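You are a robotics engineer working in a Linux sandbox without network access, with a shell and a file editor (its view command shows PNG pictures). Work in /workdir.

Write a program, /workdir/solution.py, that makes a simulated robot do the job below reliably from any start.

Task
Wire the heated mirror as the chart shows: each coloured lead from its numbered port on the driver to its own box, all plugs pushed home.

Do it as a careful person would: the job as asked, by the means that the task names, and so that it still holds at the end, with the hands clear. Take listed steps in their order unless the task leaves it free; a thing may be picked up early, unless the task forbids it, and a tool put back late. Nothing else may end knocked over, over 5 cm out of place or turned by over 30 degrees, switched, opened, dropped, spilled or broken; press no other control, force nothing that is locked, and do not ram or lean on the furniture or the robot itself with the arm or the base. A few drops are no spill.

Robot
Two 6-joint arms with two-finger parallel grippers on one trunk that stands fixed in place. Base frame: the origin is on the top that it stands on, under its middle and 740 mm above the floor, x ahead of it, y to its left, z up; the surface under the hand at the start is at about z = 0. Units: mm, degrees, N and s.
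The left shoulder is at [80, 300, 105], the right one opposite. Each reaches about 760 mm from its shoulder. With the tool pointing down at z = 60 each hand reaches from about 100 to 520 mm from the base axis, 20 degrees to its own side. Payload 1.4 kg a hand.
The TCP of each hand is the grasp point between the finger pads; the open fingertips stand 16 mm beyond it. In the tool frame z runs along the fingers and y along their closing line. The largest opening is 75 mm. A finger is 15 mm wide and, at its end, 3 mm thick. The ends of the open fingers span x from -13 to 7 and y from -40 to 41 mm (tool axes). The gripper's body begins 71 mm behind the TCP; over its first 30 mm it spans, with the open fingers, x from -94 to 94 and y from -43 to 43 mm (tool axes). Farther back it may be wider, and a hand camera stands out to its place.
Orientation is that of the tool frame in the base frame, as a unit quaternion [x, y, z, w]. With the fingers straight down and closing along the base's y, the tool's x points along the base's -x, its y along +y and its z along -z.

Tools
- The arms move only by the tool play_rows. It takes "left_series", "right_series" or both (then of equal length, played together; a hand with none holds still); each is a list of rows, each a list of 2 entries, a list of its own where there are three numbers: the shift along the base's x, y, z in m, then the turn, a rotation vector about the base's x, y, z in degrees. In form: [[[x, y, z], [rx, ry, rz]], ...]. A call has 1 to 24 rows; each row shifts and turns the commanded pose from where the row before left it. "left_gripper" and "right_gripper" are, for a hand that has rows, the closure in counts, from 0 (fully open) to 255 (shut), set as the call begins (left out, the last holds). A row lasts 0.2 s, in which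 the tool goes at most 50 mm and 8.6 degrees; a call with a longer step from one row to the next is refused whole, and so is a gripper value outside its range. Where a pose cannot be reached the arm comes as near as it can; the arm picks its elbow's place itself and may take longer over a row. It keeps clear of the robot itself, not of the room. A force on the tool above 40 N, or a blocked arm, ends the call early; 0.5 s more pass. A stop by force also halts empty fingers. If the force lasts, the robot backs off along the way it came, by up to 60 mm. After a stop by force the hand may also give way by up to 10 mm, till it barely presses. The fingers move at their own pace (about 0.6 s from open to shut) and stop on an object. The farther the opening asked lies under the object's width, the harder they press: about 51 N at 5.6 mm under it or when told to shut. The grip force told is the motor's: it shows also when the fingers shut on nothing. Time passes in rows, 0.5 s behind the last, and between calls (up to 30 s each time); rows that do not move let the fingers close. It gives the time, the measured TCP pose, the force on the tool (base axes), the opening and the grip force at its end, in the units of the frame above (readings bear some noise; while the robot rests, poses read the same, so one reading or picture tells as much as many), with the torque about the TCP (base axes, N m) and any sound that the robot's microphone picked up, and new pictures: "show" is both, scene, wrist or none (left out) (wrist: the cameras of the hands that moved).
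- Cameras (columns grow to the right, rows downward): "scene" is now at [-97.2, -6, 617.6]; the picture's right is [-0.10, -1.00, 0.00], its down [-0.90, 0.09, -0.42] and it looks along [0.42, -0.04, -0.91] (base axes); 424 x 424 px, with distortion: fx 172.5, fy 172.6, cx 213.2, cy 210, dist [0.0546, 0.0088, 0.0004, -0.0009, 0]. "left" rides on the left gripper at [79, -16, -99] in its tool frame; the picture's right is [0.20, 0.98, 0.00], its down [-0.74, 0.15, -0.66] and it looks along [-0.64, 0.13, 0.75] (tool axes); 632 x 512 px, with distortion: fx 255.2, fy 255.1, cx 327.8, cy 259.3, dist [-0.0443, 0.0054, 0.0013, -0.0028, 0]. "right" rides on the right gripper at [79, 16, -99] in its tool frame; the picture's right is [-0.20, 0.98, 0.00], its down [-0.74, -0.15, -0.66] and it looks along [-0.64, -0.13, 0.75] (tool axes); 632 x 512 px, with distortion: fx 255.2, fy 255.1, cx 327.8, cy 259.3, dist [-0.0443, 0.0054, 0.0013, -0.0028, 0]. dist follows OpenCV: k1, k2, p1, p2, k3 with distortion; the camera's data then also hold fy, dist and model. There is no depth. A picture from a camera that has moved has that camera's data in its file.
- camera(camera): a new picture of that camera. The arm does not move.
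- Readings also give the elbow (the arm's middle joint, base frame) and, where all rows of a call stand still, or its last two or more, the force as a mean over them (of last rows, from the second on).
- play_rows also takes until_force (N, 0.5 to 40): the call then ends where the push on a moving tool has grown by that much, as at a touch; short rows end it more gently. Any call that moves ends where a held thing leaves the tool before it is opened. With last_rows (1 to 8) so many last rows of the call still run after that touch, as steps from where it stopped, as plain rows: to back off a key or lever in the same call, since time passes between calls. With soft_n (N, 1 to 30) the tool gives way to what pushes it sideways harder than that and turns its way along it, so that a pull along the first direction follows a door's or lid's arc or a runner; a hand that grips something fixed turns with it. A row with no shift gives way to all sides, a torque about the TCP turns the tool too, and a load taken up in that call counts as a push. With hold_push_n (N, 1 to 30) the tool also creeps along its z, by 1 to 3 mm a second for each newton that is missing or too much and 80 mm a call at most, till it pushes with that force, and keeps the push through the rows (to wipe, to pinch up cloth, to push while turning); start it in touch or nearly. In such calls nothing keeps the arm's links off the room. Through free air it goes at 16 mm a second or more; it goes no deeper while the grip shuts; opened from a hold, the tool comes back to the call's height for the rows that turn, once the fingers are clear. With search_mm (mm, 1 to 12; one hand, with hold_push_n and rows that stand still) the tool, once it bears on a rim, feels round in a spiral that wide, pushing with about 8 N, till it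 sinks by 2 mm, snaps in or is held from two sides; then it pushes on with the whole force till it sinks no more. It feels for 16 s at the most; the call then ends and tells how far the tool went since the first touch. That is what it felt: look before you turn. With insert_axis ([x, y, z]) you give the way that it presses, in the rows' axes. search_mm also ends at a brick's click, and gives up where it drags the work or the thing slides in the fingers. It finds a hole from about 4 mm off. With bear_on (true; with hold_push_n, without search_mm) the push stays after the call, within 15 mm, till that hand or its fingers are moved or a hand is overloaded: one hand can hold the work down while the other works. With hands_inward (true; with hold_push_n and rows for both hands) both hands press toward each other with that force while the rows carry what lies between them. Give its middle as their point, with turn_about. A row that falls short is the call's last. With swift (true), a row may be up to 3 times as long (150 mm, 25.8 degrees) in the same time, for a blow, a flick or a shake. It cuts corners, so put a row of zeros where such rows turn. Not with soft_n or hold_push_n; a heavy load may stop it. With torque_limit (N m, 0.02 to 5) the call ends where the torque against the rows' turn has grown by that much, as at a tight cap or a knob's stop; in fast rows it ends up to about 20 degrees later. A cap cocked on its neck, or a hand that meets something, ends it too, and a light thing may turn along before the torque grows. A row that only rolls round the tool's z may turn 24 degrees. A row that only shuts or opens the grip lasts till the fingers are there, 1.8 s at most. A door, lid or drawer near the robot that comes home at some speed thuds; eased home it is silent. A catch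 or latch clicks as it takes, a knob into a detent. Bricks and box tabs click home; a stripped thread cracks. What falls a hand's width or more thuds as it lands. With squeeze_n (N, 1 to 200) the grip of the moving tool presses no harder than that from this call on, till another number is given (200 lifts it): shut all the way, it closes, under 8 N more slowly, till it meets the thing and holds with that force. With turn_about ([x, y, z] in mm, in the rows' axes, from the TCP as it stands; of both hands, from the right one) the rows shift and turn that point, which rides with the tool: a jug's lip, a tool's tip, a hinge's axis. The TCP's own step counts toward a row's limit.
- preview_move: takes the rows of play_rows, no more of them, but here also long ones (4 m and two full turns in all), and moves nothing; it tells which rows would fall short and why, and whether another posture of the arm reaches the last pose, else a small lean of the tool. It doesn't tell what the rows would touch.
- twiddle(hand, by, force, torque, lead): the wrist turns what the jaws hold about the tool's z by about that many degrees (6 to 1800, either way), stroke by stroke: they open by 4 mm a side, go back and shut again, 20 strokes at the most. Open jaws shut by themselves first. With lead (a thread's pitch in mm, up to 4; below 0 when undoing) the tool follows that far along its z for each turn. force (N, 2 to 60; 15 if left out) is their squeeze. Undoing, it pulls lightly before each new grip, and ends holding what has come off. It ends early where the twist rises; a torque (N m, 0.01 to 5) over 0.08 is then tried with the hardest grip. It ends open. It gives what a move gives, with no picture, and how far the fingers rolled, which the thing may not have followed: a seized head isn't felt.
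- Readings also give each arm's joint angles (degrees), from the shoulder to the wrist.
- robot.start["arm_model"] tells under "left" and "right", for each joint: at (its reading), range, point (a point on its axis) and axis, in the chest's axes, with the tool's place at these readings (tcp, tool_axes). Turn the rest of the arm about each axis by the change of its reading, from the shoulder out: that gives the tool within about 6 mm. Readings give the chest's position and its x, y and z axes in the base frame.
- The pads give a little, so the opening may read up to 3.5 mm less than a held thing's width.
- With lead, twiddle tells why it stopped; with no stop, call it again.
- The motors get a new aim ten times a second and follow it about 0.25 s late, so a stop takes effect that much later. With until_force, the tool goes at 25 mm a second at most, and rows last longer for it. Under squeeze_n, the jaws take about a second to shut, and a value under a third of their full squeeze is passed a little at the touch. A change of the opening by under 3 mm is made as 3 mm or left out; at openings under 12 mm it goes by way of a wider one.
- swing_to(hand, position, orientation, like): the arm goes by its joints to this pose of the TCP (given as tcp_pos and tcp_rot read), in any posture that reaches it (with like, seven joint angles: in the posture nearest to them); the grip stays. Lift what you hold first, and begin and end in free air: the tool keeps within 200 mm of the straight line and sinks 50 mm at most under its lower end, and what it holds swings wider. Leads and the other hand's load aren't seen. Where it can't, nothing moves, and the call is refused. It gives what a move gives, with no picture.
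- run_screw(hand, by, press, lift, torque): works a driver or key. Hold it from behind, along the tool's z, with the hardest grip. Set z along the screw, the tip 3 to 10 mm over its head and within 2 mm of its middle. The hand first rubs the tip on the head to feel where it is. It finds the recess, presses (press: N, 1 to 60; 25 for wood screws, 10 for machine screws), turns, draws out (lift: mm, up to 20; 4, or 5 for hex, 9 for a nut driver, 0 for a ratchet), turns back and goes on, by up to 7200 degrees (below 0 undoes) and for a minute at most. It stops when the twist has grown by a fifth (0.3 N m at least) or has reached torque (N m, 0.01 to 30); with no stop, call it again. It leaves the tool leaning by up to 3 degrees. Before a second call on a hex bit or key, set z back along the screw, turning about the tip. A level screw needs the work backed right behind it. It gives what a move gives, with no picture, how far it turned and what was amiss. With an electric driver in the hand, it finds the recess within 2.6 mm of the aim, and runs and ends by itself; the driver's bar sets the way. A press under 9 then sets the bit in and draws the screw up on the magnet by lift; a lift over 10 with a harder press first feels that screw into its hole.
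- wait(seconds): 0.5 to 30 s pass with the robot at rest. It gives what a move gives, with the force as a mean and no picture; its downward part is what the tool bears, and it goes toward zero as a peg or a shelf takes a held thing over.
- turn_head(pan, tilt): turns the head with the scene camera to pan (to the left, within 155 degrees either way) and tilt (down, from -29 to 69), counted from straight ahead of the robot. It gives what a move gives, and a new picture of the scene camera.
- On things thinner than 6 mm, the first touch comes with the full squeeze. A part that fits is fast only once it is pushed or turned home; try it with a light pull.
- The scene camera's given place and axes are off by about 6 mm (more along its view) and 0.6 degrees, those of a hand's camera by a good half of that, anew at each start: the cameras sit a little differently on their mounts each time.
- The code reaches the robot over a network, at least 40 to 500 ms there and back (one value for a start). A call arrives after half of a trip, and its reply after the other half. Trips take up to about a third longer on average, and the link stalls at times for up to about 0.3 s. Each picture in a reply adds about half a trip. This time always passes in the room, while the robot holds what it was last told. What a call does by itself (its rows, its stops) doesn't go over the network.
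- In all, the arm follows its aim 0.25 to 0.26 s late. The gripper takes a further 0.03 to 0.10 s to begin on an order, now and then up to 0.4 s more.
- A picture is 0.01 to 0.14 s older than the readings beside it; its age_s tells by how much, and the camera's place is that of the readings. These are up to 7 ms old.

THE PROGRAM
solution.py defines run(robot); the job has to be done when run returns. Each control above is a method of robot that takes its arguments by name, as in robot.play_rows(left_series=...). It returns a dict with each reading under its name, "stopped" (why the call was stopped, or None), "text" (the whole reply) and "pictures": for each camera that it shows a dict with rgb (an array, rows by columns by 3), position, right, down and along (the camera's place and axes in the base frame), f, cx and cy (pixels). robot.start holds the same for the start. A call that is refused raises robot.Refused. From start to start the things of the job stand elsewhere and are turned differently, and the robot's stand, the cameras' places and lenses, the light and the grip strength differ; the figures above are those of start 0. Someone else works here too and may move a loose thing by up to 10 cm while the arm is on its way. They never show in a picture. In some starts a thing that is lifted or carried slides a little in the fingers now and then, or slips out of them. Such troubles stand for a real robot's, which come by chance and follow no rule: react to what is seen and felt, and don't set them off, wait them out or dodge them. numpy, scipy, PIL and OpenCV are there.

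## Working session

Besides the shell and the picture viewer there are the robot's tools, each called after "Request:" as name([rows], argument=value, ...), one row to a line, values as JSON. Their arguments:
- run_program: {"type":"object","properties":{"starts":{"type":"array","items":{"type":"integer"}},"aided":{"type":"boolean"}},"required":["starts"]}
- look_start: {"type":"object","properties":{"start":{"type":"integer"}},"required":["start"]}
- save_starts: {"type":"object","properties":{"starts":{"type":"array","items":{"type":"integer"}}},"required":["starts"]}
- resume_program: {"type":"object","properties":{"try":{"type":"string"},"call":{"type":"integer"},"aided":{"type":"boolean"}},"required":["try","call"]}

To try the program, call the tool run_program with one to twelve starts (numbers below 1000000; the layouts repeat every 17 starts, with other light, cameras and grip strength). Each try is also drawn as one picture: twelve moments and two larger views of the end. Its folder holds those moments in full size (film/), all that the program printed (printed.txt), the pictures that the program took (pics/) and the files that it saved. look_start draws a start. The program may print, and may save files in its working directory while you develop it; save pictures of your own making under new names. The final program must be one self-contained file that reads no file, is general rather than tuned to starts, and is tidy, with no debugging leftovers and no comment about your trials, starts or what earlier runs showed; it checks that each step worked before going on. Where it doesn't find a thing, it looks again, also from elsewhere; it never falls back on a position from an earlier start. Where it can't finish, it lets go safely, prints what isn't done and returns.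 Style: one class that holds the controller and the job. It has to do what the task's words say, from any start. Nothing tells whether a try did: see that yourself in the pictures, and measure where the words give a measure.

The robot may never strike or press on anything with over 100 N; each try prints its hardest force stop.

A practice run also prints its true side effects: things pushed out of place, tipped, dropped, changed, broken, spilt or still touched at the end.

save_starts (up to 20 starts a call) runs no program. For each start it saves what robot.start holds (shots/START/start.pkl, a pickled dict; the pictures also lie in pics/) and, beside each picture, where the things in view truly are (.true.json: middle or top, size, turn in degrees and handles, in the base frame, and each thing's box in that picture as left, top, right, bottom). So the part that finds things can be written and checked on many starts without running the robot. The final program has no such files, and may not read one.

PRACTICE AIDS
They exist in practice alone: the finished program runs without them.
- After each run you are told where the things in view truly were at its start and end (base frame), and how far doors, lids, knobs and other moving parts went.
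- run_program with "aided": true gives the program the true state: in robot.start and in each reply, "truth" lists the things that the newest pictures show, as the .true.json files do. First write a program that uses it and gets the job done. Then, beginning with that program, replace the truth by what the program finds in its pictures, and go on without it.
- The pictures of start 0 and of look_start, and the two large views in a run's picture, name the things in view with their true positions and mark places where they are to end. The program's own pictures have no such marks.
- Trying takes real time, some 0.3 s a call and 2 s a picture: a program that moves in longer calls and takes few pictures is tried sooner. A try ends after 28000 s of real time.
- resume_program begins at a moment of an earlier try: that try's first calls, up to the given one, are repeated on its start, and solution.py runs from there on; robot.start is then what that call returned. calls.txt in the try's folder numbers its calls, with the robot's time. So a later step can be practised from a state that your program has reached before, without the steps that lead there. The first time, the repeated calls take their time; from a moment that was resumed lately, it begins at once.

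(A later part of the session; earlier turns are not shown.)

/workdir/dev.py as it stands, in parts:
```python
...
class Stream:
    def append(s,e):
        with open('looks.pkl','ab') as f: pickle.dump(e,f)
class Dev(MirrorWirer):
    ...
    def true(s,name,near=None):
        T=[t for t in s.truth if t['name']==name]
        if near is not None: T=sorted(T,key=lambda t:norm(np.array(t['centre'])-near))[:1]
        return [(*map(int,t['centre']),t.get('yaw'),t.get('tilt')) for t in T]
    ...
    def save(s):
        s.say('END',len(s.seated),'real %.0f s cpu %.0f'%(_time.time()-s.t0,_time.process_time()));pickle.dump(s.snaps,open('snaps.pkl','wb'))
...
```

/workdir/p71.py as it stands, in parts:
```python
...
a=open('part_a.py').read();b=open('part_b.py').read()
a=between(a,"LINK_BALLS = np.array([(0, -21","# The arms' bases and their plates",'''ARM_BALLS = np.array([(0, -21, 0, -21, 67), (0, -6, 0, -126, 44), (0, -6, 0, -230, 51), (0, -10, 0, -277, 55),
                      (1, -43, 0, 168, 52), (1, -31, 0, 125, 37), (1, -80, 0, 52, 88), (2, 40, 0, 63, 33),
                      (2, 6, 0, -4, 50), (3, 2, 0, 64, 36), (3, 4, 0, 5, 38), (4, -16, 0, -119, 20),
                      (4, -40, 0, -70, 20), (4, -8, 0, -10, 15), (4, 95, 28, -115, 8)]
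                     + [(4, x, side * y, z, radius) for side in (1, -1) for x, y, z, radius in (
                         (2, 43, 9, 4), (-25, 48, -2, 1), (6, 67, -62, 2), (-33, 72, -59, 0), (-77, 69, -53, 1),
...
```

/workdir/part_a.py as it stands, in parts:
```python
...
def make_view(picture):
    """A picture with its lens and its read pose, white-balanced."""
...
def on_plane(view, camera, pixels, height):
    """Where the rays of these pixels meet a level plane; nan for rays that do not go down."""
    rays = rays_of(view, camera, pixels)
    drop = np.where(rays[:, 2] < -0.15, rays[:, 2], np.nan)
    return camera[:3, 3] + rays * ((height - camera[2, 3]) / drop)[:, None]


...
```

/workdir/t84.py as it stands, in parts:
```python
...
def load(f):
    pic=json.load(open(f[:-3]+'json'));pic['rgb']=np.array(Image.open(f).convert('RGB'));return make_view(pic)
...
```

```bash
cd /workdir; sed -n 800,1170p part_b.py
```

```text
            pose = turned(z=heading_of(point - base) - heading_of(pose[:3, 3] - base)) @ pose
            way.append(self.eased(hand, frame(pose[:3, :3], point)))
        free = (room_in(self.joints(hand, np.array(way))).min() > -5
                and self.within_reach({hand: self.sketch(hand, way + [last], 18)}))
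        if not self.haul(hand, way + [last] if free else self.arch(hand, last)):
            self.fumbles['snag'] = FUMBLES_ALLOWED if self.gap(hand) > 10.5 else 0
            self.release(hand)
            self.go(hand, self.eased(hand, self.tool(hand), 220))
            raise Setback(f'the {hand} hand was held back, as by a cord')

    def lay(self):
        """Lays the held plug on the glass, coming in along its pin so that the cord trails."""
        hand, spot = self.held.hand, self.held.move.spot
        self.carry(spot @ shifted(-20, 0, 50))
        self.watch()
        self.go(hand, self.eased(hand, self.holding(spot @ shifted(-12, 0, 10))), pace=15.0)
        self.watch((0, 13))
        self.go(hand, self.eased(hand, self.holding(spot @ shifted(z=0.3))), pace=5.0)
        self.laid.append(spot)
        self.release(hand)

    def put_down(self):
        """Lays the held plug on the glass, unless it sticks in a socket. Then it is left there."""
        held = self.held
        if self.gap(held.hand) < 10.5 or (held.socket and not self.withdraw(held.socket)):
            self.release(held.hand)
        else:
            self.park(OTHER[held.hand])
            if box_distance(moved(inv(self.mirror) @ self.held_plug(), [PIN_ROOT])) < 12:
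                self.slide(-12, 6.0)
            self.lay()

    def cord_holds(self, colour, plug):
        """Where a plug's cord can be pinched, how far behind the plug that is, and what else is in the way there."""
        view = self.overlook(moved(plug, (-(130, 50, 90)[self.tows % 3], 0, 0)))
        lengths, holds = np.arange(40, 180, 10), []
        places = trace_cord(view, colour, plug, lengths)
        others = np.max([colour_mask(view, other) for other in COLOURS if other != colour], axis=0)
        others = cv2.dilate(cv2.erode(others, np.ones((3, 3))), np.ones((37, 37)))
        for before, place, after, length in zip(places, places[1:], places[2:], lengths[1:]):
            if min(norm(place - before), norm(after - place)) > 5 and norm(after - before) < 26:
                pixel = project(view, moved(inv(view.camera), (*place, BOARD_Z)))
                pose = flat_pose(*place, self.grounds(view, pixel)[-1][0] + 2, heading_of(after - before))
                at_rim = self.on_glass(place, 16) and not self.on_glass(place, -30)
                holds.append(SimpleNamespace(pose=pose, length=length, crowded=sample(others, [pixel])[0] + at_rim / 2))
        return holds

    def plan_tow(self, colour, plug):
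        """The best grip on a plug's cord, and the spot to bring it to so that the plug lands clear of other cords."""
        outward = np.sign(moved(inv(self.mirror), plug[:3, 3])[1])
        spots = np.array([flat_pose(x, outward * y, GLASS_Z + 7, -90 * outward)
                          for x in (-40, -20, 0) for y in range(-170, 51, 20)])
        others = np.any([self.cords[other] for other in COLOURS if other != colour], axis=0)
        laying = [self.grip_cost(grip, self.mirror @ spots) for grip in GRIPS]
        wanted, moves = (95, 70, 120)[self.tows % 3], []
        for hold in self.cord_holds(colour, plug):
            body = points_of(spots, [(x - hold.length, 0, 0) for x in (-20, 10, 40)])
            landing = (0.04 * shortfall(cell_distance(others, body), 60) + 0.05 * shortfall(box_distance(body), 50)
                       + 0.002 * np.abs(outward * body[:, 1, 1] - 60))
            for grip, costs in zip(GRIPS, laying + landing):
                cost = self.grip_cost(grip, hold.pose) + 2 * hold.crowded + 0.02 * abs(hold.length - wanted)
                moves.append(SimpleNamespace(hand=grip.hand, grip=grip.pose, hold=hold.pose, length=hold.length,
                                             spot=spots[costs.argmin()], cost=cost + costs.min()))
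        if not moves or np.isinf(cheapest(moves).cost):
            raise Setback(f'no hand can take the {colour} plug or its cord')
        return cheapest(moves)

    def tow(self, colour, plug):
        """Draws a plug that the hands cannot take to a free part of the glass, by a hold on its cord."""
        self.fumbles.clear()
        self.tows += 1
        move = self.plan_tow(colour, plug)
        self.travel(move.hand, shifted(z=30) @ move.hold @ move.grip, closure=OPEN)
        for _ in range(2):
            self.go(move.hand, move.hold @ move.grip, pace=8.0)
        self.work_fingers(move.hand, SHUT)
        if self.gap(move.hand) > 5.5:
            self.release(move.hand)
            raise Setback(f'the fingers closed on more than the {colour} cord')
        self.held = SimpleNamespace(hand=move.hand, colour=colour, move=move, pose=inv(move.grip), socket=None)
        self.slacken()
        self.carry(move.spot @ shifted(-50, 0, 45))
        self.go(move.hand, self.holding(move.spot), pace=12.0)
        self.release(move.hand)
        self.last_seen[colour] = moved(self.mirror @ move.spot, (-move.length, 0, 0))

    # ---- plugging in

    def tip_before(self, name):
        """Where the held pin's tip is, counted from the mouth of this socket."""
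        plug = inv(self.mirror @ socket_pose(name)) @ self.held_plug()
        return moved(plug, (BODY[0] + PIN_LENGTH[self.held.colour], 0, 0))

    def bring_before(self, name):
        """Carries the held plug to a little before its socket. False if it is not held well enough to go on."""
        held = self.held
        before = seat_of(name) @ shifted(-PIN_LENGTH[held.colour] - 24, 0, AIM_ABOVE) @ turned(x=held.move.lean)
        self.carry(shifted(z=40) @ before)
        if not (self.watch() and held.secure):
            return False
        for distance in (0, 9):
            self.go(held.hand, self.holding(before @ shifted(distance)), pace=12.0)
            self.watch((0, 13))
        return held.secure

    def line_up(self, name, aside):
        """Brings the pin's tip up to the hole along its axis. The joints stick and slip, so it looks at each step."""
        hand, axes, aim = self.held.hand, (self.mirror @ socket_pose(name))[:3, :3], (0, aside, AIM_ABOVE)
        tip, lead, seen = self.tip_before(name) - aim, np.zeros(3), False
        for tolerance in (0.7, 0.8, 0.9, 1.0, 1.1, 1.3, 1.6, 2.0, 2.4, 2.8):
            away = max(2.5, -0.45 * tip[0]) if norm(tip[1:]) < 2.5 or tip[0] < -6 else 6.0
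            self.go(hand, shifted(*axes @ ((-away, 0, 0) - tip)) @ self.tool(hand), pace=4.0)
            seen, tip = self.watch((0, 13)) or seen, self.tip_before(name) - aim
            lead += (-away, 0, 0) - tip
            if not self.held.secure or norm(lead) > 18:
                break
            if seen and tip[0] > -5 and norm(tip[1:]) < tolerance:
                return True
        self.go(hand, shifted(*-axes @ lead) @ self.tool(hand), pace=4.0)
        return False

    def push_from(self, tool, name, force):
        """The push into a socket from this pose of the tool that holds the plug."""
        hand = self.held.hand
        joints = self.joints(hand, tool)
        axis = (tool_pose(hand, joints) @ inv(tool) @ self.mirror @ socket_pose(name))[:3, 0]
        return SimpleNamespace(hand=hand, joints=joints, point=moved(self.held.pose, PIN_ROOT), force=force * axis)

    def brace(self, name):
        """Sets the free hand's shut fingers on the glass where they can hold the mirror against the push."""
        other = OTHER[self.held.hand]
        tool = self.holding(seat_of(name) @ shifted(-5) @ turned(x=self.held.move.lean))
        braces = self.braces(other, name)
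        for margin, force in ((12, FIRM_PUSH), (4, FIRM_PUSH), (4, 23)):
            brace = self.find_brace(braces, self.push_from(tool, name, force), margin, 12)
            if brace is not None:
                self.spent_braces.append(brace)
                on_mirror = inv(self.mirror) @ brace
                self.go(other, *self.way_to(other, brace)[:-1], closure=SHUT)
                self.look(other)
                self.go(other, self.mirror @ shifted(z=-3) @ on_mirror, pace=8.0)
                return
        raise Setback('the free hand cannot hold the mirror')

    def push(self, name, force, rocking):
        """One push along the pin, as near to this force as the arms have room for, let up again at once.

        False if they have no room.
        """
        hand, other, rows = self.held.hand, OTHER[self.held.hand], range(23)
        shares = np.interp(rows, (2, 9, 12, 19), (0, 1, 1, 0))
        touches = np.interp(rows, (0, 2, 20, 22), (0, 1, 1, 0))
        nods = rocking * np.interp(rows, (0, 2, 9, 12, 19, 21), (0, -1, -1, 1, 1, 0))
        for less, rock in product((0, 2, 4, 6, 8), (1, 0)):
            push = self.push_from(self.tool(hand), name, force - less)
            paths = {hand: push_aims(push, shares, rock * nods),
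                     other: brace_aims(push, self.read_joints(other), shares, touches)}
            series = {side + '_series': rows_along(path) for side, path in paths.items()}
            if (norm(list(series.values()), axis=-1) < (0.049, 8.5)).all() and self.within_reach(paths):
                short = re.search(r'out of reach.*?row (\d+)', self.call('play_rows', **series)['text'])
                if short and not self.state['stopped']:
                    self.call('play_rows', **{side + '_series': rows_along(path[int(short[1])::-1])
                                              for side, path in paths.items()})
                return True
        return False

    def drive_home(self, name, forces, rocking):
        """Pushes ever harder till the plug snaps home. Gives up if the pin has missed the hole."""
        for force in forces:
            while not self.push(name, force, rocking if force > 20 else 0):
                if len(self.spent_braces) > 2:
                    raise Setback('the arms have no room to push')
                self.brace(name)
            stopped = self.state['stopped']
            if 'snap' not in self.sounds:
                self.watch((13, 39))
            if 'snap' in self.sounds or stopped or self.tip_before(name)[0] < 2 or not self.held.secure:
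                break
        return 'snap' in self.sounds

    def withdraw(self, name):
        """Pulls lightly on the plug. Tells whether it came away; if not, the pull is let up again."""
        def place():
            return moved(inv(self.mirror @ socket_pose(name)), self.tool(self.held.hand)[:3, 3])[0]

        start, depth = place(), np.clip(self.tip_before(name)[0], -3, PIN_LENGTH[self.held.colour])
        pulls = [max(depth, 0) + 15] + [10] * int(depth < 3)
        for pull in pulls:
            self.slide(-pull, 4.0)
            if self.watch((0, 13, 39)) and start - place() > depth + 5:
                self.held.socket = None
                return True
        self.slide(sum(pulls) - (start - place()), 4.0)
        return False

    def note_miss(self, name, depth):
        """The pin has met the box's face when it seemed this deep in. That tells how far from the camera it is held."""
        held = self.held
        slope = (inv(self.mirror @ socket_pose(name)) @ self.tool(held.hand) @ held.taken)[0, :3] @ held.sight
        change = np.clip(-depth * slope / (slope ** 2 + 0.05), -8, 8) * (1.0 if depth < 2 else 0.5)
        held.felt += change
        held.pose = held.taken @ shifted(*change * held.sight) @ inv(held.taken) @ held.pose

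    def insert(self, name):
        """Takes the held plug to its socket and pushes it home. If that fails, it is still held.

        One that has snapped in before but stands out a little is just pressed again.
        """
        hand, colour, move = self.held.hand, self.held.colour, self.held.move
        if not (self.held.socket or self.bring_before(name)):
            return False
        self.brace(name)
        self.sounds = ''
        if self.held.socket and name in self.snapped:
            self.drive_home(name, TRIES[0][1], ROCKING)
            return True
        for count, (aside, forces) in enumerate(TRIES):
            if not self.held.socket:
                if not self.line_up(name, aside):
                    return False
                self.held.socket = name
                self.slide(4 - self.tip_before(name)[0], 2.0)
            if self.drive_home(name, forces, ROCKING * (-1) ** count):
                return True
            depth = self.tip_before(name)[0]
            if self.withdraw(name):
                self.note_miss(name, depth)
                self.sounds = ''
            else:
                self.let_go(hand)
                self.grasp(colour, self.hanging_in(name, move.lean), move, name)
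        return False

    # ---- the job itself

    def fetch(self, colour, name):
        """Finds a loose plug of a lead and takes it with the grip that suits it best. Tells whether it is held."""
        plug = self.seek(colour)
        if colour not in self.carried:
            self.origins[colour] = plug
        if not self.on_glass(plug[:3, 3]):
            self.gone_for[colour].append(plug[:2, 3])
        self.last_seen[colour] = plug[:3, 3]
        move, sightings = cheapest(self.plan(colour, plug, name)), [plug]
        while np.isfinite(move.cost) and sum(self.fumbles.values()) < FUMBLES_ALLOWED:
            self.fumbles[move.index] += 1
            self.travel(move.hand, shifted(z=60) @ plug @ move.grip, closure=OPEN)
            view = self.look_at_mirror(move.hand) if self.on_glass(plug[:3, 3]) else self.look(move.hand, ())
            expected, plug = plug, self.follow(view, colour, plug, 40)
            if plug is None:
                return False
            unturned = expected[:3, 0] @ plug[:3, 0] > 0.8
            sightings = sightings + [plug] if unturned else [plug]
            moves = self.plan(colour, steadied(view, sightings), name)
            move = moves[move.index]
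            if unturned and move.cost < cheapest(moves).cost + 1.2 * sum(self.fumbles.values()):
                return self.take(colour, sightings, move)
            move = cheapest(moves)
        self.tow(colour, plug)
        return False

    def resume(self, colour, name):
        """Goes back to the plug that was left part way in a socket."""
        move = cheapest(self.plan(colour, self.hanging_in(name), name))
        if np.isinf(move.cost):
            raise Setback(f'no hand can push the plug in {name}')
        self.fumbles[move.index] += 1
        self.travel(move.hand, shifted(z=50) @ self.hanging_in(name, move.lean) @ move.grip, closure=OPEN)
        if not self.look_at_mirror(move.hand).registered:
            return False
        self.go(move.hand, self.eased(move.hand, shifted(z=20) @ self.hanging_in(name, move.lean) @ move.grip))
        self.look(move.hand, (0, 13))
        self.grasp(colour, self.hanging_in(name, move.lean), move, name)
        return True

    def advance(self, colour, name):
        """Moves a plug of a lead a step on: into its socket, or to where a better grip can take it."""
        self.spent_braces = []
        self.weigh_endings(name)
        if not (self.resume if name in self.hanging else self.fetch)(colour, name):
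            return
        move = self.held.move
        self.fumbles.clear()
        self.failures[name, move.index] += move.ends
        if move.ends and self.held.secure and self.insert(name):
            self.held, self.laid, self.seated[name] = None, [], colour
            self.snapped.add(name)
            self.expect_other_end(colour, name)
            self.release(move.hand)
        else:
            self.put_down()

    def expect_other_end(self, colour, name):
        """The lead's other plug has stayed where the lead lay, or has been drawn along as far as the cord needs."""
        tail = moved(self.mirror @ seat_of(name), (-50, 0, 0))
        way = self.origins[colour][:3, 3] - tail
        self.last_seen[colour] = tail + way * min(1.0, (CORD_LENGTH - 20) / norm(way))

    def recover(self):
        """Puts down what is held and takes both hands away, as far as each of these steps is possible."""
        for step in (lambda: self.held and self.put_down(), lambda: self.held and self.release(self.held.hand),
                     lambda: self.park('left'), lambda: self.park('right'), lambda: self.park('left')):
            try:
                step()
            except Setback as setback:
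                print(f'Setback: {setback}')

    def wire(self, colour):
        """Plugs in a lead, first at the driver, then at its box."""
        setbacks = 0
        for _ in range(16):
            names = [name for name in self.wiring[colour] if name not in self.seated]
            if not names or setbacks > 5 or self.state['time'] > TIME_ALLOWED:
                return
            try:
                self.advance(colour, names[0])
            except (Setback, ValueError) as setback:
                print(f'Setback: {setback}')
                setbacks += 1
                self.recover()

    def looks_home(self, name):
        """Whether the plug in this socket is home. If one picture does not show that, it is seen from elsewhere too."""
        depths = []
        for offset in ((0, 0, 0), (-45, 25, 0), (-45, -25, 0)):
            view = self.overlook(moved(self.mirror @ seat_of(name), offset))
            depths += [self.depth_in(view, self.seated[name], name)] if view.registered else []
            measured = [depth for depth in depths if depth is not None]
            if measured and np.median(measured) < HOME_WITHIN:
                return True
        return not depths

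    def inspect(self):
        """Looks at each plug that was pushed home. One that is no longer so counts as loose again."""
        for name in sorted(self.seated, key=lambda name: SOCKETS[name][1]):
            if not self.looks_home(name):
                self.last_seen[self.seated.pop(name)] = (self.mirror @ seat_of(name))[:3, 3]
                self.hanging[name] = 2.0

    def survey(self):
        """Finds the chart, the mirror and the leads. The nearest leads come first, so none is drawn across another."""
        self.find_wiring()
        scene = self.find_mirror()
        self.last_seen = {colour: place for colour in COLOURS for place in spot_plugs(scene, colour, self.mirror)[:1]}
        distances = {}
        for colour in sorted(COLOURS, key=lambda colour: self.last_seen.get(colour, (0, 0))[1]):
            try:
                self.last_seen[colour] = self.seek(colour)[:3, 3]
                distances[colour] = norm(self.last_seen[colour] - self.mirror[:3, 3])
            except Setback as setback:
                print(f'Setback: {setback}')
        self.order.sort(key=lambda colour: distances.get(colour, np.inf))

    def work(self):
        """Plugs in all leads and inspects them, and again while a plug is not home."""
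        for _ in range(4):
            for colour in self.order:
                self.wire(colour)
            self.inspect()
            if len(self.seated) == len(SOCKETS):
                return

    def run(self):
        try:
            self.survey()
            self.work()
        except (Setback, ValueError) as setback:
            print(f'Given up: {setback}')
        self.recover()
        missing = [name for name in SOCKETS if name not in self.seated]
        print(f'Not done: no plug is home in {", ".join(missing)}.' if missing else 'All plugs are home.')
```

```bash
cd /workdir; cat p1.py mkfinal.sh mk.sh; cat dev.py; cat t37.py; cat seats.py
```

```text
import re
def sub(s,old,new):
    assert s.count(old)==1,(s.count(old),old[:70]);return s.replace(old,new)
def between(s,start,end,new):
    assert s.count(start)==1,(s.count(start),start);i=s.index(start);j=s.index(end,i+1);return s[:i]+new+s[j:]
#!/bin/bash
cat part_a.py part_b.py > final.py
printf '\n\ndef run(robot):\n    MirrorWirer(robot).run()\n' >> final.py
python3 lint.py final.py
#!/bin/bash
cat part_a.py part_b.py dev.py "$@" > solution.py
python3 -c "import ast;ast.parse(open('solution.py').read())"


import pickle, time as _time, traceback
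np.set_printoptions(precision=1, suppress=True, linewidth=200)
def p6(T): return np.r_[T[:3,3],Rotation.from_matrix(T[:3,:3]).as_euler('xyz',degrees=True)]
class Stream:
    def append(s,e):
        with open('looks.pkl','ab') as f: pickle.dump(e,f)
class Dev(MirrorWirer):
    def __init__(s,robot):
        super().__init__(robot); s.n=0; s.looks=Stream(); s.snaps={}; s.truth=robot.start.get('truth',[]); s.t0=_time.time(); s.ref=np.eye(4); s.npv=0
    def say(s,*a):
        with open('trace.txt','a') as f: print('%3d %4.0f'%(s.n,s.state['time']),*a,file=f)
    def call(s,name,**k):
        try: o=super().call(name,**k)
        except Setback as e: s.say('REFUSED',e); raise
        s.n+=1
        if o.get('truth'): s.truth=o['truth']
        if o.get('pictures'): s.pic=o['pictures']
        if o.get('stopped'): s.say('STOP',o['stopped'][:160])
        if o.get('heard'): s.say('HEARD',o['heard'])
        odd=[l for l in o.get('text','').split('\n') if l.strip() and not l.startswith(('right_','left_','right joints','left joints','chest','head','time','stop','heard','picture','scene'))]
        if odd and name=='play_rows': s.say('TEXT',str(odd)[:300])
        if name=='preview_move' and 'short' in o['text'] and not getattr(s,'quiet',0): s.say('    preview',re.sub(r'row [\d, ]+\(','(',o['text'].replace('\n',' '))[:110])
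        if name=='turn_head': s.looks.append(dict(n=s.n,hand='scene',pic=s.packed('scene')))
        return o
    def packed(s,c):
        pic=dict(s.pic[c]); pic['rgb']=cv2.imencode('.jpg',pic['rgb'],[cv2.IMWRITE_JPEG_QUALITY,97,cv2.IMWRITE_JPEG_SAMPLING_FACTOR,cv2.IMWRITE_JPEG_SAMPLING_FACTOR_444])[1]; return pic
    def true(s,name,near=None):
        T=[t for t in s.truth if t['name']==name]
        if near is not None: T=sorted(T,key=lambda t:norm(np.array(t['centre'])-near))[:1]
        return [(*map(int,t['centre']),t.get('yaw'),t.get('tilt')) for t in T]
    def look(s,hand,spread=(13,)):
        b=s.tool(hand); v=super().look(hand,spread); s.view=v
        s.say('    look',hand[0],'%d %.2f'%(v.fit.good,v.fit.share) if spread else '-','' if v.registered else 'NOREG','corr',p6(inv(b)@s.tool(hand)),'F',s.state[hand+'_force'],'gap',s.gap(hand))
        s.looks.append(dict(n=s.n,hand=hand,pic=s.packed(hand),camera=v.camera,mirror=s.mirror,tic=s.tool_in_camera[hand],gap=s.gap(hand),reg=v.registered,truth=s.truth,held=dict(vars(s.held)) if s.held else None,seated=dict(s.seated),state={k:x for k,x in s.state.items() if k not in('pictures','truth','text')}))
        return v
    def follow(s,view,colour,expected,within):
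        p=super().follow(view,colour,expected,within);s.say('   plug',p6(p),s.true(colour+' plug',p[:3,3])) if p is not None else s.say('LOST',colour,p6(expected),s.true(colour+' plug'));return p
    def seek(s,colour):
        n=s.n;p=super().seek(colour);s.say('  seek',colour,'calls',s.n-n,p6(inv(s.mirror)@p)[[0,1,2,4,5]],s.true(colour+' plug',p[:3,3]));return p
    def fit_held(s,view,near):
        f=super().fit_held(view,near);s.heldtxt='none' if f is None else str(p6(f)[[0,1,2,4]]);return f
    def watch(s,spreads=None):
        r=super().watch(spreads);p=inv(s.mirror)@s.held_plug();T=s.true(s.held.colour+' plug',(s.mirror@p)[:3,3]);M=[t for t in s.truth if t['name']=='heated mirror'];tr=''
        if M: s.M=flat_pose(*M[0]['centre'][:2],0,M[0]['yaw']+90)
        if T and hasattr(s,'M'): tr=moved(inv(s.M@s.ref),T[0][:3])
        s.say('   at',p6(inv(s.ref)@p),'true',tr,T[0][4] if T else '','held',s.heldtxt,'' if s.held.secure else 'INSECURE %s'%moved(inv(s.held.pose),FINGERTIP),'' if s.view.registered else 'NOREG');return r
    def grasp(s,colour,plug,move,socket=None):
        n=s.n;super().grasp(colour,plug,move,socket);s.say('  took',move.hand,move.index,'gap',s.gap(move.hand),'calls',s.n-n,'REGRIP' if socket else '',moved(inv(s.held.pose),FINGERTIP))
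    def withdraw(s,name):
        r=super().withdraw(name);s.say('   FREE' if r else '   STUCK');return r
    def note_miss(s,name,depth):
        super().note_miss(name,depth);s.say('   felt %.1f depth %.1f'%(s.held.felt,depth))
    def carry(s,goal):
        s.high=0;super().carry(goal)
        if s.high: s.say('   CARRIED HIGH')
    def arch(s,hand,goal,height=TRAVEL_Z):
        if height==TRAVEL_Z: s.high=1
        return super().arch(hand,goal,height)
    def line_up(s,*a):
        r=super().line_up(*a)
        if not r: s.say('   LINEUP FAILED')
        return r
    def advance(s,colour,name):
        s.snaps[s.n]=pickle.dumps({k:v for k,v in vars(s).items() if k in KEEP});s.say('ADVANCE',colour,name)
        if s.n>MAXCALLS: raise RuntimeError('too many calls')
        super().advance(colour,name)
    def push(s,name,force,rock):
        n=s.n;s.quiet=True;r=super().push(name,force,rock);s.quiet=False;s.say('   push',force,s.sounds,'' if r else 'NOROOM','' if s.n-n==2 else 'reduced %d'%(s.n-n-2));return r
    def brace(s,name):
        n=s.n;super().brace(name);h=OTHER[s.held.hand];s.say('   braced',h,moved(inv(s.mirror)@s.tool(h),FINGERTIP),'tilt %.0f'%np.degrees(np.arccos(-s.tool(h)[2,2])),'calls',s.n-n)
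    def depth_in(s,view,colour,name):
        d=super().depth_in(view,colour,name)
        if d is not None or name in s.seated: s.say('   depth',colour,name,d and round(d,1))
        return d
    def weigh_endings(s,name):
        n=s.n;s.quiet=True;super().weigh_endings(name);s.quiet=False
        if s.n>n: s.say(' endings',name,s.endings[name].costs,s.endings[name].leans,'calls',s.n-n)
    def find_brace(s,*a):
        q=getattr(s,'quiet',0);s.quiet=True;r=super().find_brace(*a);s.quiet=q;return r
    def plan(s,colour,plug,*e):
        M=super().plan(colour,plug,*e);name=e[0];s.planned=getattr(s,'planned',None)
        if s.planned==s.n: return M
        s.planned=s.n;i=int(np.argmin([m.cost for m in M]));m=M[i]
        s.say(' plan',colour,name,'from',p6(inv(s.mirror)@plug)[[0,1,5]],np.array([x.cost for x in M]),i,('END lean %d'%m.lean) if m.ends else p6(m.spot)[[0,1,5]]);return M
    def tow(s,colour,plug):
        s.say('NOTE TOW',colour,p6(inv(s.mirror)@plug)[[0,1,5]]);super().tow(colour,plug);s.say('  towed',s.true(colour+' plug'))
    def play(s,hand,rows,closure=None):
        super().play(hand,rows,closure)
        if getattr(s,'hp',None) is not None: s.hp=s.hp+np.sum([r[0] for r in rows],0)*1000;s.lags.append(norm(s.read_pose(hand)[:3,3]-s.hp))
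    def haul(s,hand,goals):
        s.hp=s.read_pose(hand)[:3,3];s.lags=[]
        try: r=super().haul(hand,goals)
        finally: s.hp=None
        s.say('   haul','ok' if r else 'SNAG',len(s.lags),'maxlag %.0f'%max(s.lags));return r
    def plan_tow(s,colour,plug):
        m=super().plan_tow(colour,plug);s.say('   towplan',m.hand,'len',m.length,'cost %.1f'%m.cost,p6(inv(s.mirror)@m.hold)[[0,1,2,5]],p6(m.spot)[[0,1,5]]);return m
    def slacken(s):
        s.say('   slacken gap',s.gap(s.held.hand),p6(inv(s.mirror)@s.held_plug()));super().slacken()
    def lay(s):
        s.ref=s.held.move.spot;s.say('LAY',s.held.colour,s.held.hand,s.held.move.index,p6(s.ref)[[0,1,5]]);super().lay()
    def insert(s,name):
        m=s.held.move;s.ref=seat_of(name);s.say('INSERT',s.held.colour,s.held.hand,m.index,name,'lean',m.lean,'mirror',s.estimate[12:],s.true('heated mirror'));r=super().insert(name);s.say('SEATED' if r else 'FAILED',name,s.estimate[12:]);return r
    def inspect(s):
        s.snaps[s.n]=pickle.dumps({k:v for k,v in vars(s).items() if k in KEEP});s.say('INSPECT');super().inspect()
    def recover(s):
        import sys;s.say('SETBACK',sys.exc_info()[1]);s.backs=getattr(s,'backs',0)+1
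        if s.backs>MAXBACK or s.n>MAXCALLS: raise RuntimeError('too many setbacks')
        super().recover()
    def save(s):
        s.say('END',len(s.seated),'real %.0f s cpu %.0f'%(_time.time()-s.t0,_time.process_time()));pickle.dump(s.snaps,open('snaps.pkl','wb'))
import re
KEEP=('estimate','covariance','residual','tool_in_camera','held','wiring','origins','last_seen','failures','fumbles','seated','cords','order','snapped','hanging','endings','laid','tows','carried','gone_for')
RESUMES=[];MAXBACK=12;MAXCALLS=1700
def run(robot):
    s=Dev(robot)
    try:
        RESUME=min(RESUMES,key=lambda r:abs(r[2]-robot.start['time'])) if robot.start['time']>5 else None
        if RESUME:
            vars(s).update(pickle.loads(pickle.load(open('/workdir/runs/%s/snaps.pkl'%RESUME[0],'rb'))[RESUME[1]]));s.n=RESUME[1];s.survey=lambda:None
        s.run()
    except Exception: s.say('CRASH',traceback.format_exc()[-700:].replace('\n',' | '));print('CRASH',traceback.format_exc()[-80:])
    finally:s.save()
# offline check of the planner over all layouts: sequence of moves for each plug
import json,glob,time,sys,pickle
exec(open('part_a.py').read()+open('part_b.py').read())
np.set_printoptions(precision=0,suppress=True,linewidth=200)
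class R:
    start={}
M=pickle.load(open('mirrors.pkl','rb'))
class S(MirrorWirer):
    def park(s,h): pass
    def find_brace(s,braces,push,margin,count):
        b=body_clearance(push.hand,tool_pose(push.hand,loaded(push.hand,push.joints,push.point,push.force)))
        return 1 if b>0 and (s.brace_costs(braces,push)-braces.cost)[np.argsort(s.brace_costs(braces,push))[:3]].min()<1 else None
W={'yellow':['1','LAMP A'],'blue':['2','SENSOR'],'red':['3','HEATER'],'green':['4','LAMP B']}
for st in map(int,sys.argv[1:]):
    T=[t for f in glob.glob(f'shots/{st}/pics/*.true.json') for t in (lambda j:j if isinstance(j,list) else j.get('things',[]))(json.load(open(f)))]
    s=S(R);s.estimate[12:]=M[st];s.wiring=W;out='%d %s'%(st,s.estimate[12:])
    for c in ('green','yellow','blue','red'):
        P=[t for t in T if t['name']==c+' plug']
        if not P: continue
        t=min(P,key=lambda t:norm(np.array(t['centre'])-s.mirror[:3,3]));plug=flat_pose(*t['centre'],180+wrapped(2*(t['yaw']+90))/2);s.origins[c]=plug;txt=''
        for name in W[c]:
            txt+=' |';s.weigh_endings(name)
            for i in range(5):
                m=min(s.plan(c,plug,name),key=lambda m:m.cost);txt+=' %s%d'%(m.hand[0],m.index%7)+('(%.1f)'%m.cost if i==0 else '')
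                if m.ends or np.isinf(m.cost): break
                k=np.argmin(np.abs(SPOTS-m.spot).sum((1,2)));bend=s.bends(c)[k];txt+='b%d'%bend if abs(bend)>25 else '';plug=s.mirror@m.spot@turned(z=-SPRING_BACK*bend)
            s.seated[name]=c;s.expect_other_end(c,name);p=s.last_seen[c];plug=flat_pose(*p[:2],7,heading_of(p-moved(s.mirror,(0,-150*s.side(c),0)))-15*s.side(c))
        out+=' '+c[0].upper()+txt[2:]
    print(' '.join(out.replace('. ',' ').replace('.]',']').split()))
# seats.py: reads "truly, at the end" lines on stdin; fits the mirror to the plugs; prints each plug's offset from its seat
import re,sys
exec(open('part_a.py').read()+open('part_b.py').read())
W={'yellow':['1','LAMP A'],'blue':['2','SENSOR'],'red':['3','HEATER'],'green':['4','LAMP B']}
from scipy.optimize import least_squares
def check(P):
    best=None
    for flips in product((0,1),repeat=4):
        names=[n for c in W for n in W[c]];Q=np.array([P[c][i^f] for c,f in zip(W,flips) for i in (0,1)]);S=np.array([seat_of(n)[:3,3] for n in names])
        r=least_squares(lambda p:(moved(flat_pose(p[0],p[1],0,p[2]),S)-Q)[:,:2].ravel(),[*Q[:,:2].mean(0),0])
        if best is None or r.cost<best[0]: best=(r.cost,r.x,names,Q)
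    _,p,names,Q=best;M=flat_pose(p[0],p[1],0,p[2])
    return p,{n:moved(inv(M@seat_of(n)),q) for n,q in zip(names,Q)}
for l in sys.stdin:
    if not l.strip(): continue
    tag,rest=l.split(':',1);v=np.array([float(x) for x in rest.split()]).reshape(4,2,3);p,E=check(dict(zip(W,v)))
    print(tag,np.round(p,1),'along',[round(float(e[0]),1) for e in E.values()],'max across %.1f'%max(norm(e[1:]) for e in E.values()))
```

```bash
cd /workdir; cp part_a.py part_a_v1.py; cp part_b.py part_b_v1.py
python3 - <<'E'
import json,glob
seen={}
for f in glob.glob('shots/*/pics/*scene*.true.json'):
    j=json.load(open(f)); T=j if isinstance(j,list) else j.get('things',[])
    for t in T:
        if 'plug' not in t['name'] and 'centre' in t: seen.setdefault(t['name'],[]).append((*t['centre'],*t.get('size',(0,0,0))))
import numpy as np
for k,v in seen.items():
    v=np.array(v,float);print(k,len(v),v.min(0).round(),v.max(0).round())
E
ls runs | tail -30; sed -n 320,452p part_a.py | grep -n "^def \|^[A-Z_]* =" 
```

```text
yellow lead 57 [ 315. -586.   11.    0.    0.    0.] [ 385. -124.   11.    0.    0.    0.]
blue lead 57 [318. 195.  11.   0.   0.   0.] [409. 632.  11.   0.   0.   0.]
red lead 57 [ 294. -667.   11.    0.    0.    0.] [ 391. -206.   11.    0.    0.    0.]
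green lead 57 [298. 113.  11.   0.   0.   0.] [413. 556.  11.   0.   0.   0.]
lead board 54 [284. 161.   4. 170. 260.   8.] [378. 509.   4. 170. 260.   8.]
heated mirror 43 [ 233. -220.   27.  400.  280.   54.] [321. 167.  27. 400. 280.  54.]
wiring chart 44 [561. 146. 133. 420. 193. 265.] [634. 441. 133. 420. 193. 265.]
small red t-shirt 23 [ 612. -190.   22.    0.    0.    0.] [ 612. -190.   22.    0.    0.    0.]
cable board 39 [ 282. -588.    4.  170.  260.    8.] [ 358. -170.    4.  170.  260.    8.]
folded blue t-shirt 31 [ 568. -597.   31.  189.  229.   21.] [ 618. -247.   31.  189.  229.   21.]
folded green t-shirt 31 [ 565. -499.   10.  189.  229.   21.] [ 615. -249.   10.  189.  229.   21.]
043_start77
043_start78
043_start80
043_start82
043_start83
043_start84
044_start204
044_start206
044_start208
044_start209
044_start210
044_start211
044_start213
044_start214
044_start215
044_start217
044_start218
044_start220
045_start205
045_start207
045_start212
045_start216
045_start219
045_start221
045_start225
045_start226
045_start227
045_start230
045_start231
045_start235
28:def fit_outline(view, image, outline, pose, reaches, doubt, anchor=None):
60:FINGER_OUTLINE = np.array([(-29.8, 0.6, -15), (-17.1, -0.2, 0), (-7.4, 0, 11), (-4.3, 0, 14.1), (2.1, 0, 14.8),
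62:FINGER_WAIST = [(-29, 0.2, -13), (-29, 7.5, -13), (10, 0.2, -13), (10, 7.5, -13)]
63:FINGER_PARTS = [np.array(FINGER_WAIST + [(-6, 0.2, 16.5), (-6, 3, 16.5), (6.5, 0.2, 16), (6.5, 3, 16)]),
65:GRIPPER_BODY = box_corners((-200, -46, -200), (12, 46, -64))
66:FINGERTIP = np.array([-1.0, 0.0, 16.0])
69:def gripper_solids(tool, gap):
74:def fit_fingers(view, guess, gap):
90:def mirror_markings():
115:MARKINGS = mirror_markings()
116:BOX_SOLIDS = [ConvexHull(box_corners(low + 1.2, high - 1.2)).equations for low, high in BOXES]
119:def box_solids(pose):
124:def mirror_outline(view, pose):
```

```bash
cd /workdir; python3 - <<'E'
import json,glob,pickle
M=pickle.load(open('mirrors.pkl','rb'))
done=set()
for st in sorted(M):
    if st%17 in done: continue
    T=[t for f in glob.glob(f'shots/{st}/pics/*.true.json') for t in (lambda j:j if isinstance(j,list) else j.get('things',[]))(json.load(open(f)))]
    c=[t for t in T if t['name']=='wiring chart']
    if not c: continue
    done.add(st%17)
    px=[t['centre'][0] for t in T if 'plug' in t['name']]
    print(st,st%17,[round(float(v)) for v in M[st]],c[0]['centre'],c[0].get('yaw'),c[0].get('tilt'),'plug x',min(px),max(px))
E
```

```text
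0 0 [288, -26, -11] [612.0, 290.0, 133.0] -92.0 0 plug x 230.0 271.0
1 1 [294, -132, 1] [634.0, 183.0, 133.0] -90.0 0 plug x 234.0 278.0
2 2 [300, 15, -6] [620.0, 441.0, 133.0] -88.0 0 plug x 248.0 263.0
3 3 [305, -188, 11] [614.0, 146.0, 133.0] -87.0 0 plug x 238.0 262.0
5 5 [300, -220, -11] [630.0, 162.0, 133.0] -90.0 0 plug x 238.0 282.0
6 6 [242, -10, -10] [561.0, 399.0, 133.0] -88.0 0 plug x 201.0 220.0
7 7 [318, -148, -12] [627.0, 197.0, 133.0] -87.0 0 plug x 230.0 261.0
8 8 [321, -173, 4] [630.0, 195.0, 133.0] -90.0 0 plug x 229.0 296.0
10 10 [233, -2, 5] [575.0, 400.0, 133.0] -91.0 0 plug x 192.0 212.0
11 11 [319, -152, 4] [630.0, 195.0, 133.0] -90.0 0 plug x 235.0 283.0
13 13 [279, 69, -3] [577.0, 413.0, 133.0] -89.0 0 plug x 189.0 226.0
14 14 [317, -199, 3] [631.0, 155.0, 133.0] -89.0 0 plug x 235.0 282.0
15 15 [281, 29, 1] [561.0, 408.0, 133.0] -90.0 0 plug x 177.0 221.0
```

View /workdir/start0/pics/000_scene.png

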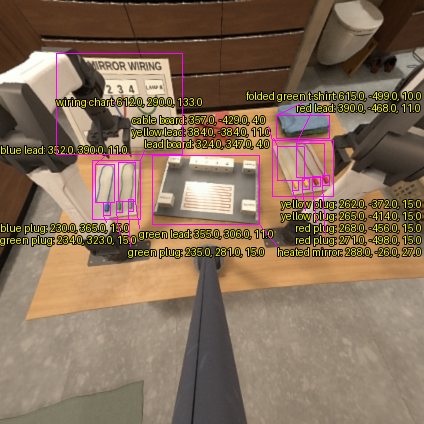

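```bash
cd /workdir; python3 - <<'E'
import pickle,json
exec(open('part_a.py').read())
from PIL import Image
for st,px in ((0,[(125,57),(164,61)]),):
    S=pickle.load(open(f'shots/{st}/start.pkl','rb'))
    v=make_view(S['pictures']['scene'])
    print(on_plane(v,v.pose,px,265.))
im=Image.open('shots/6/pics/000_scene.png').crop((0,0,260,220)).resize((1040,880),Image.LANCZOS);im.save('v/a.png')
E
```

```text
[[681.29490176 228.12914633 265.        ]
 [654.77078909  94.60798555 265.        ]]
```

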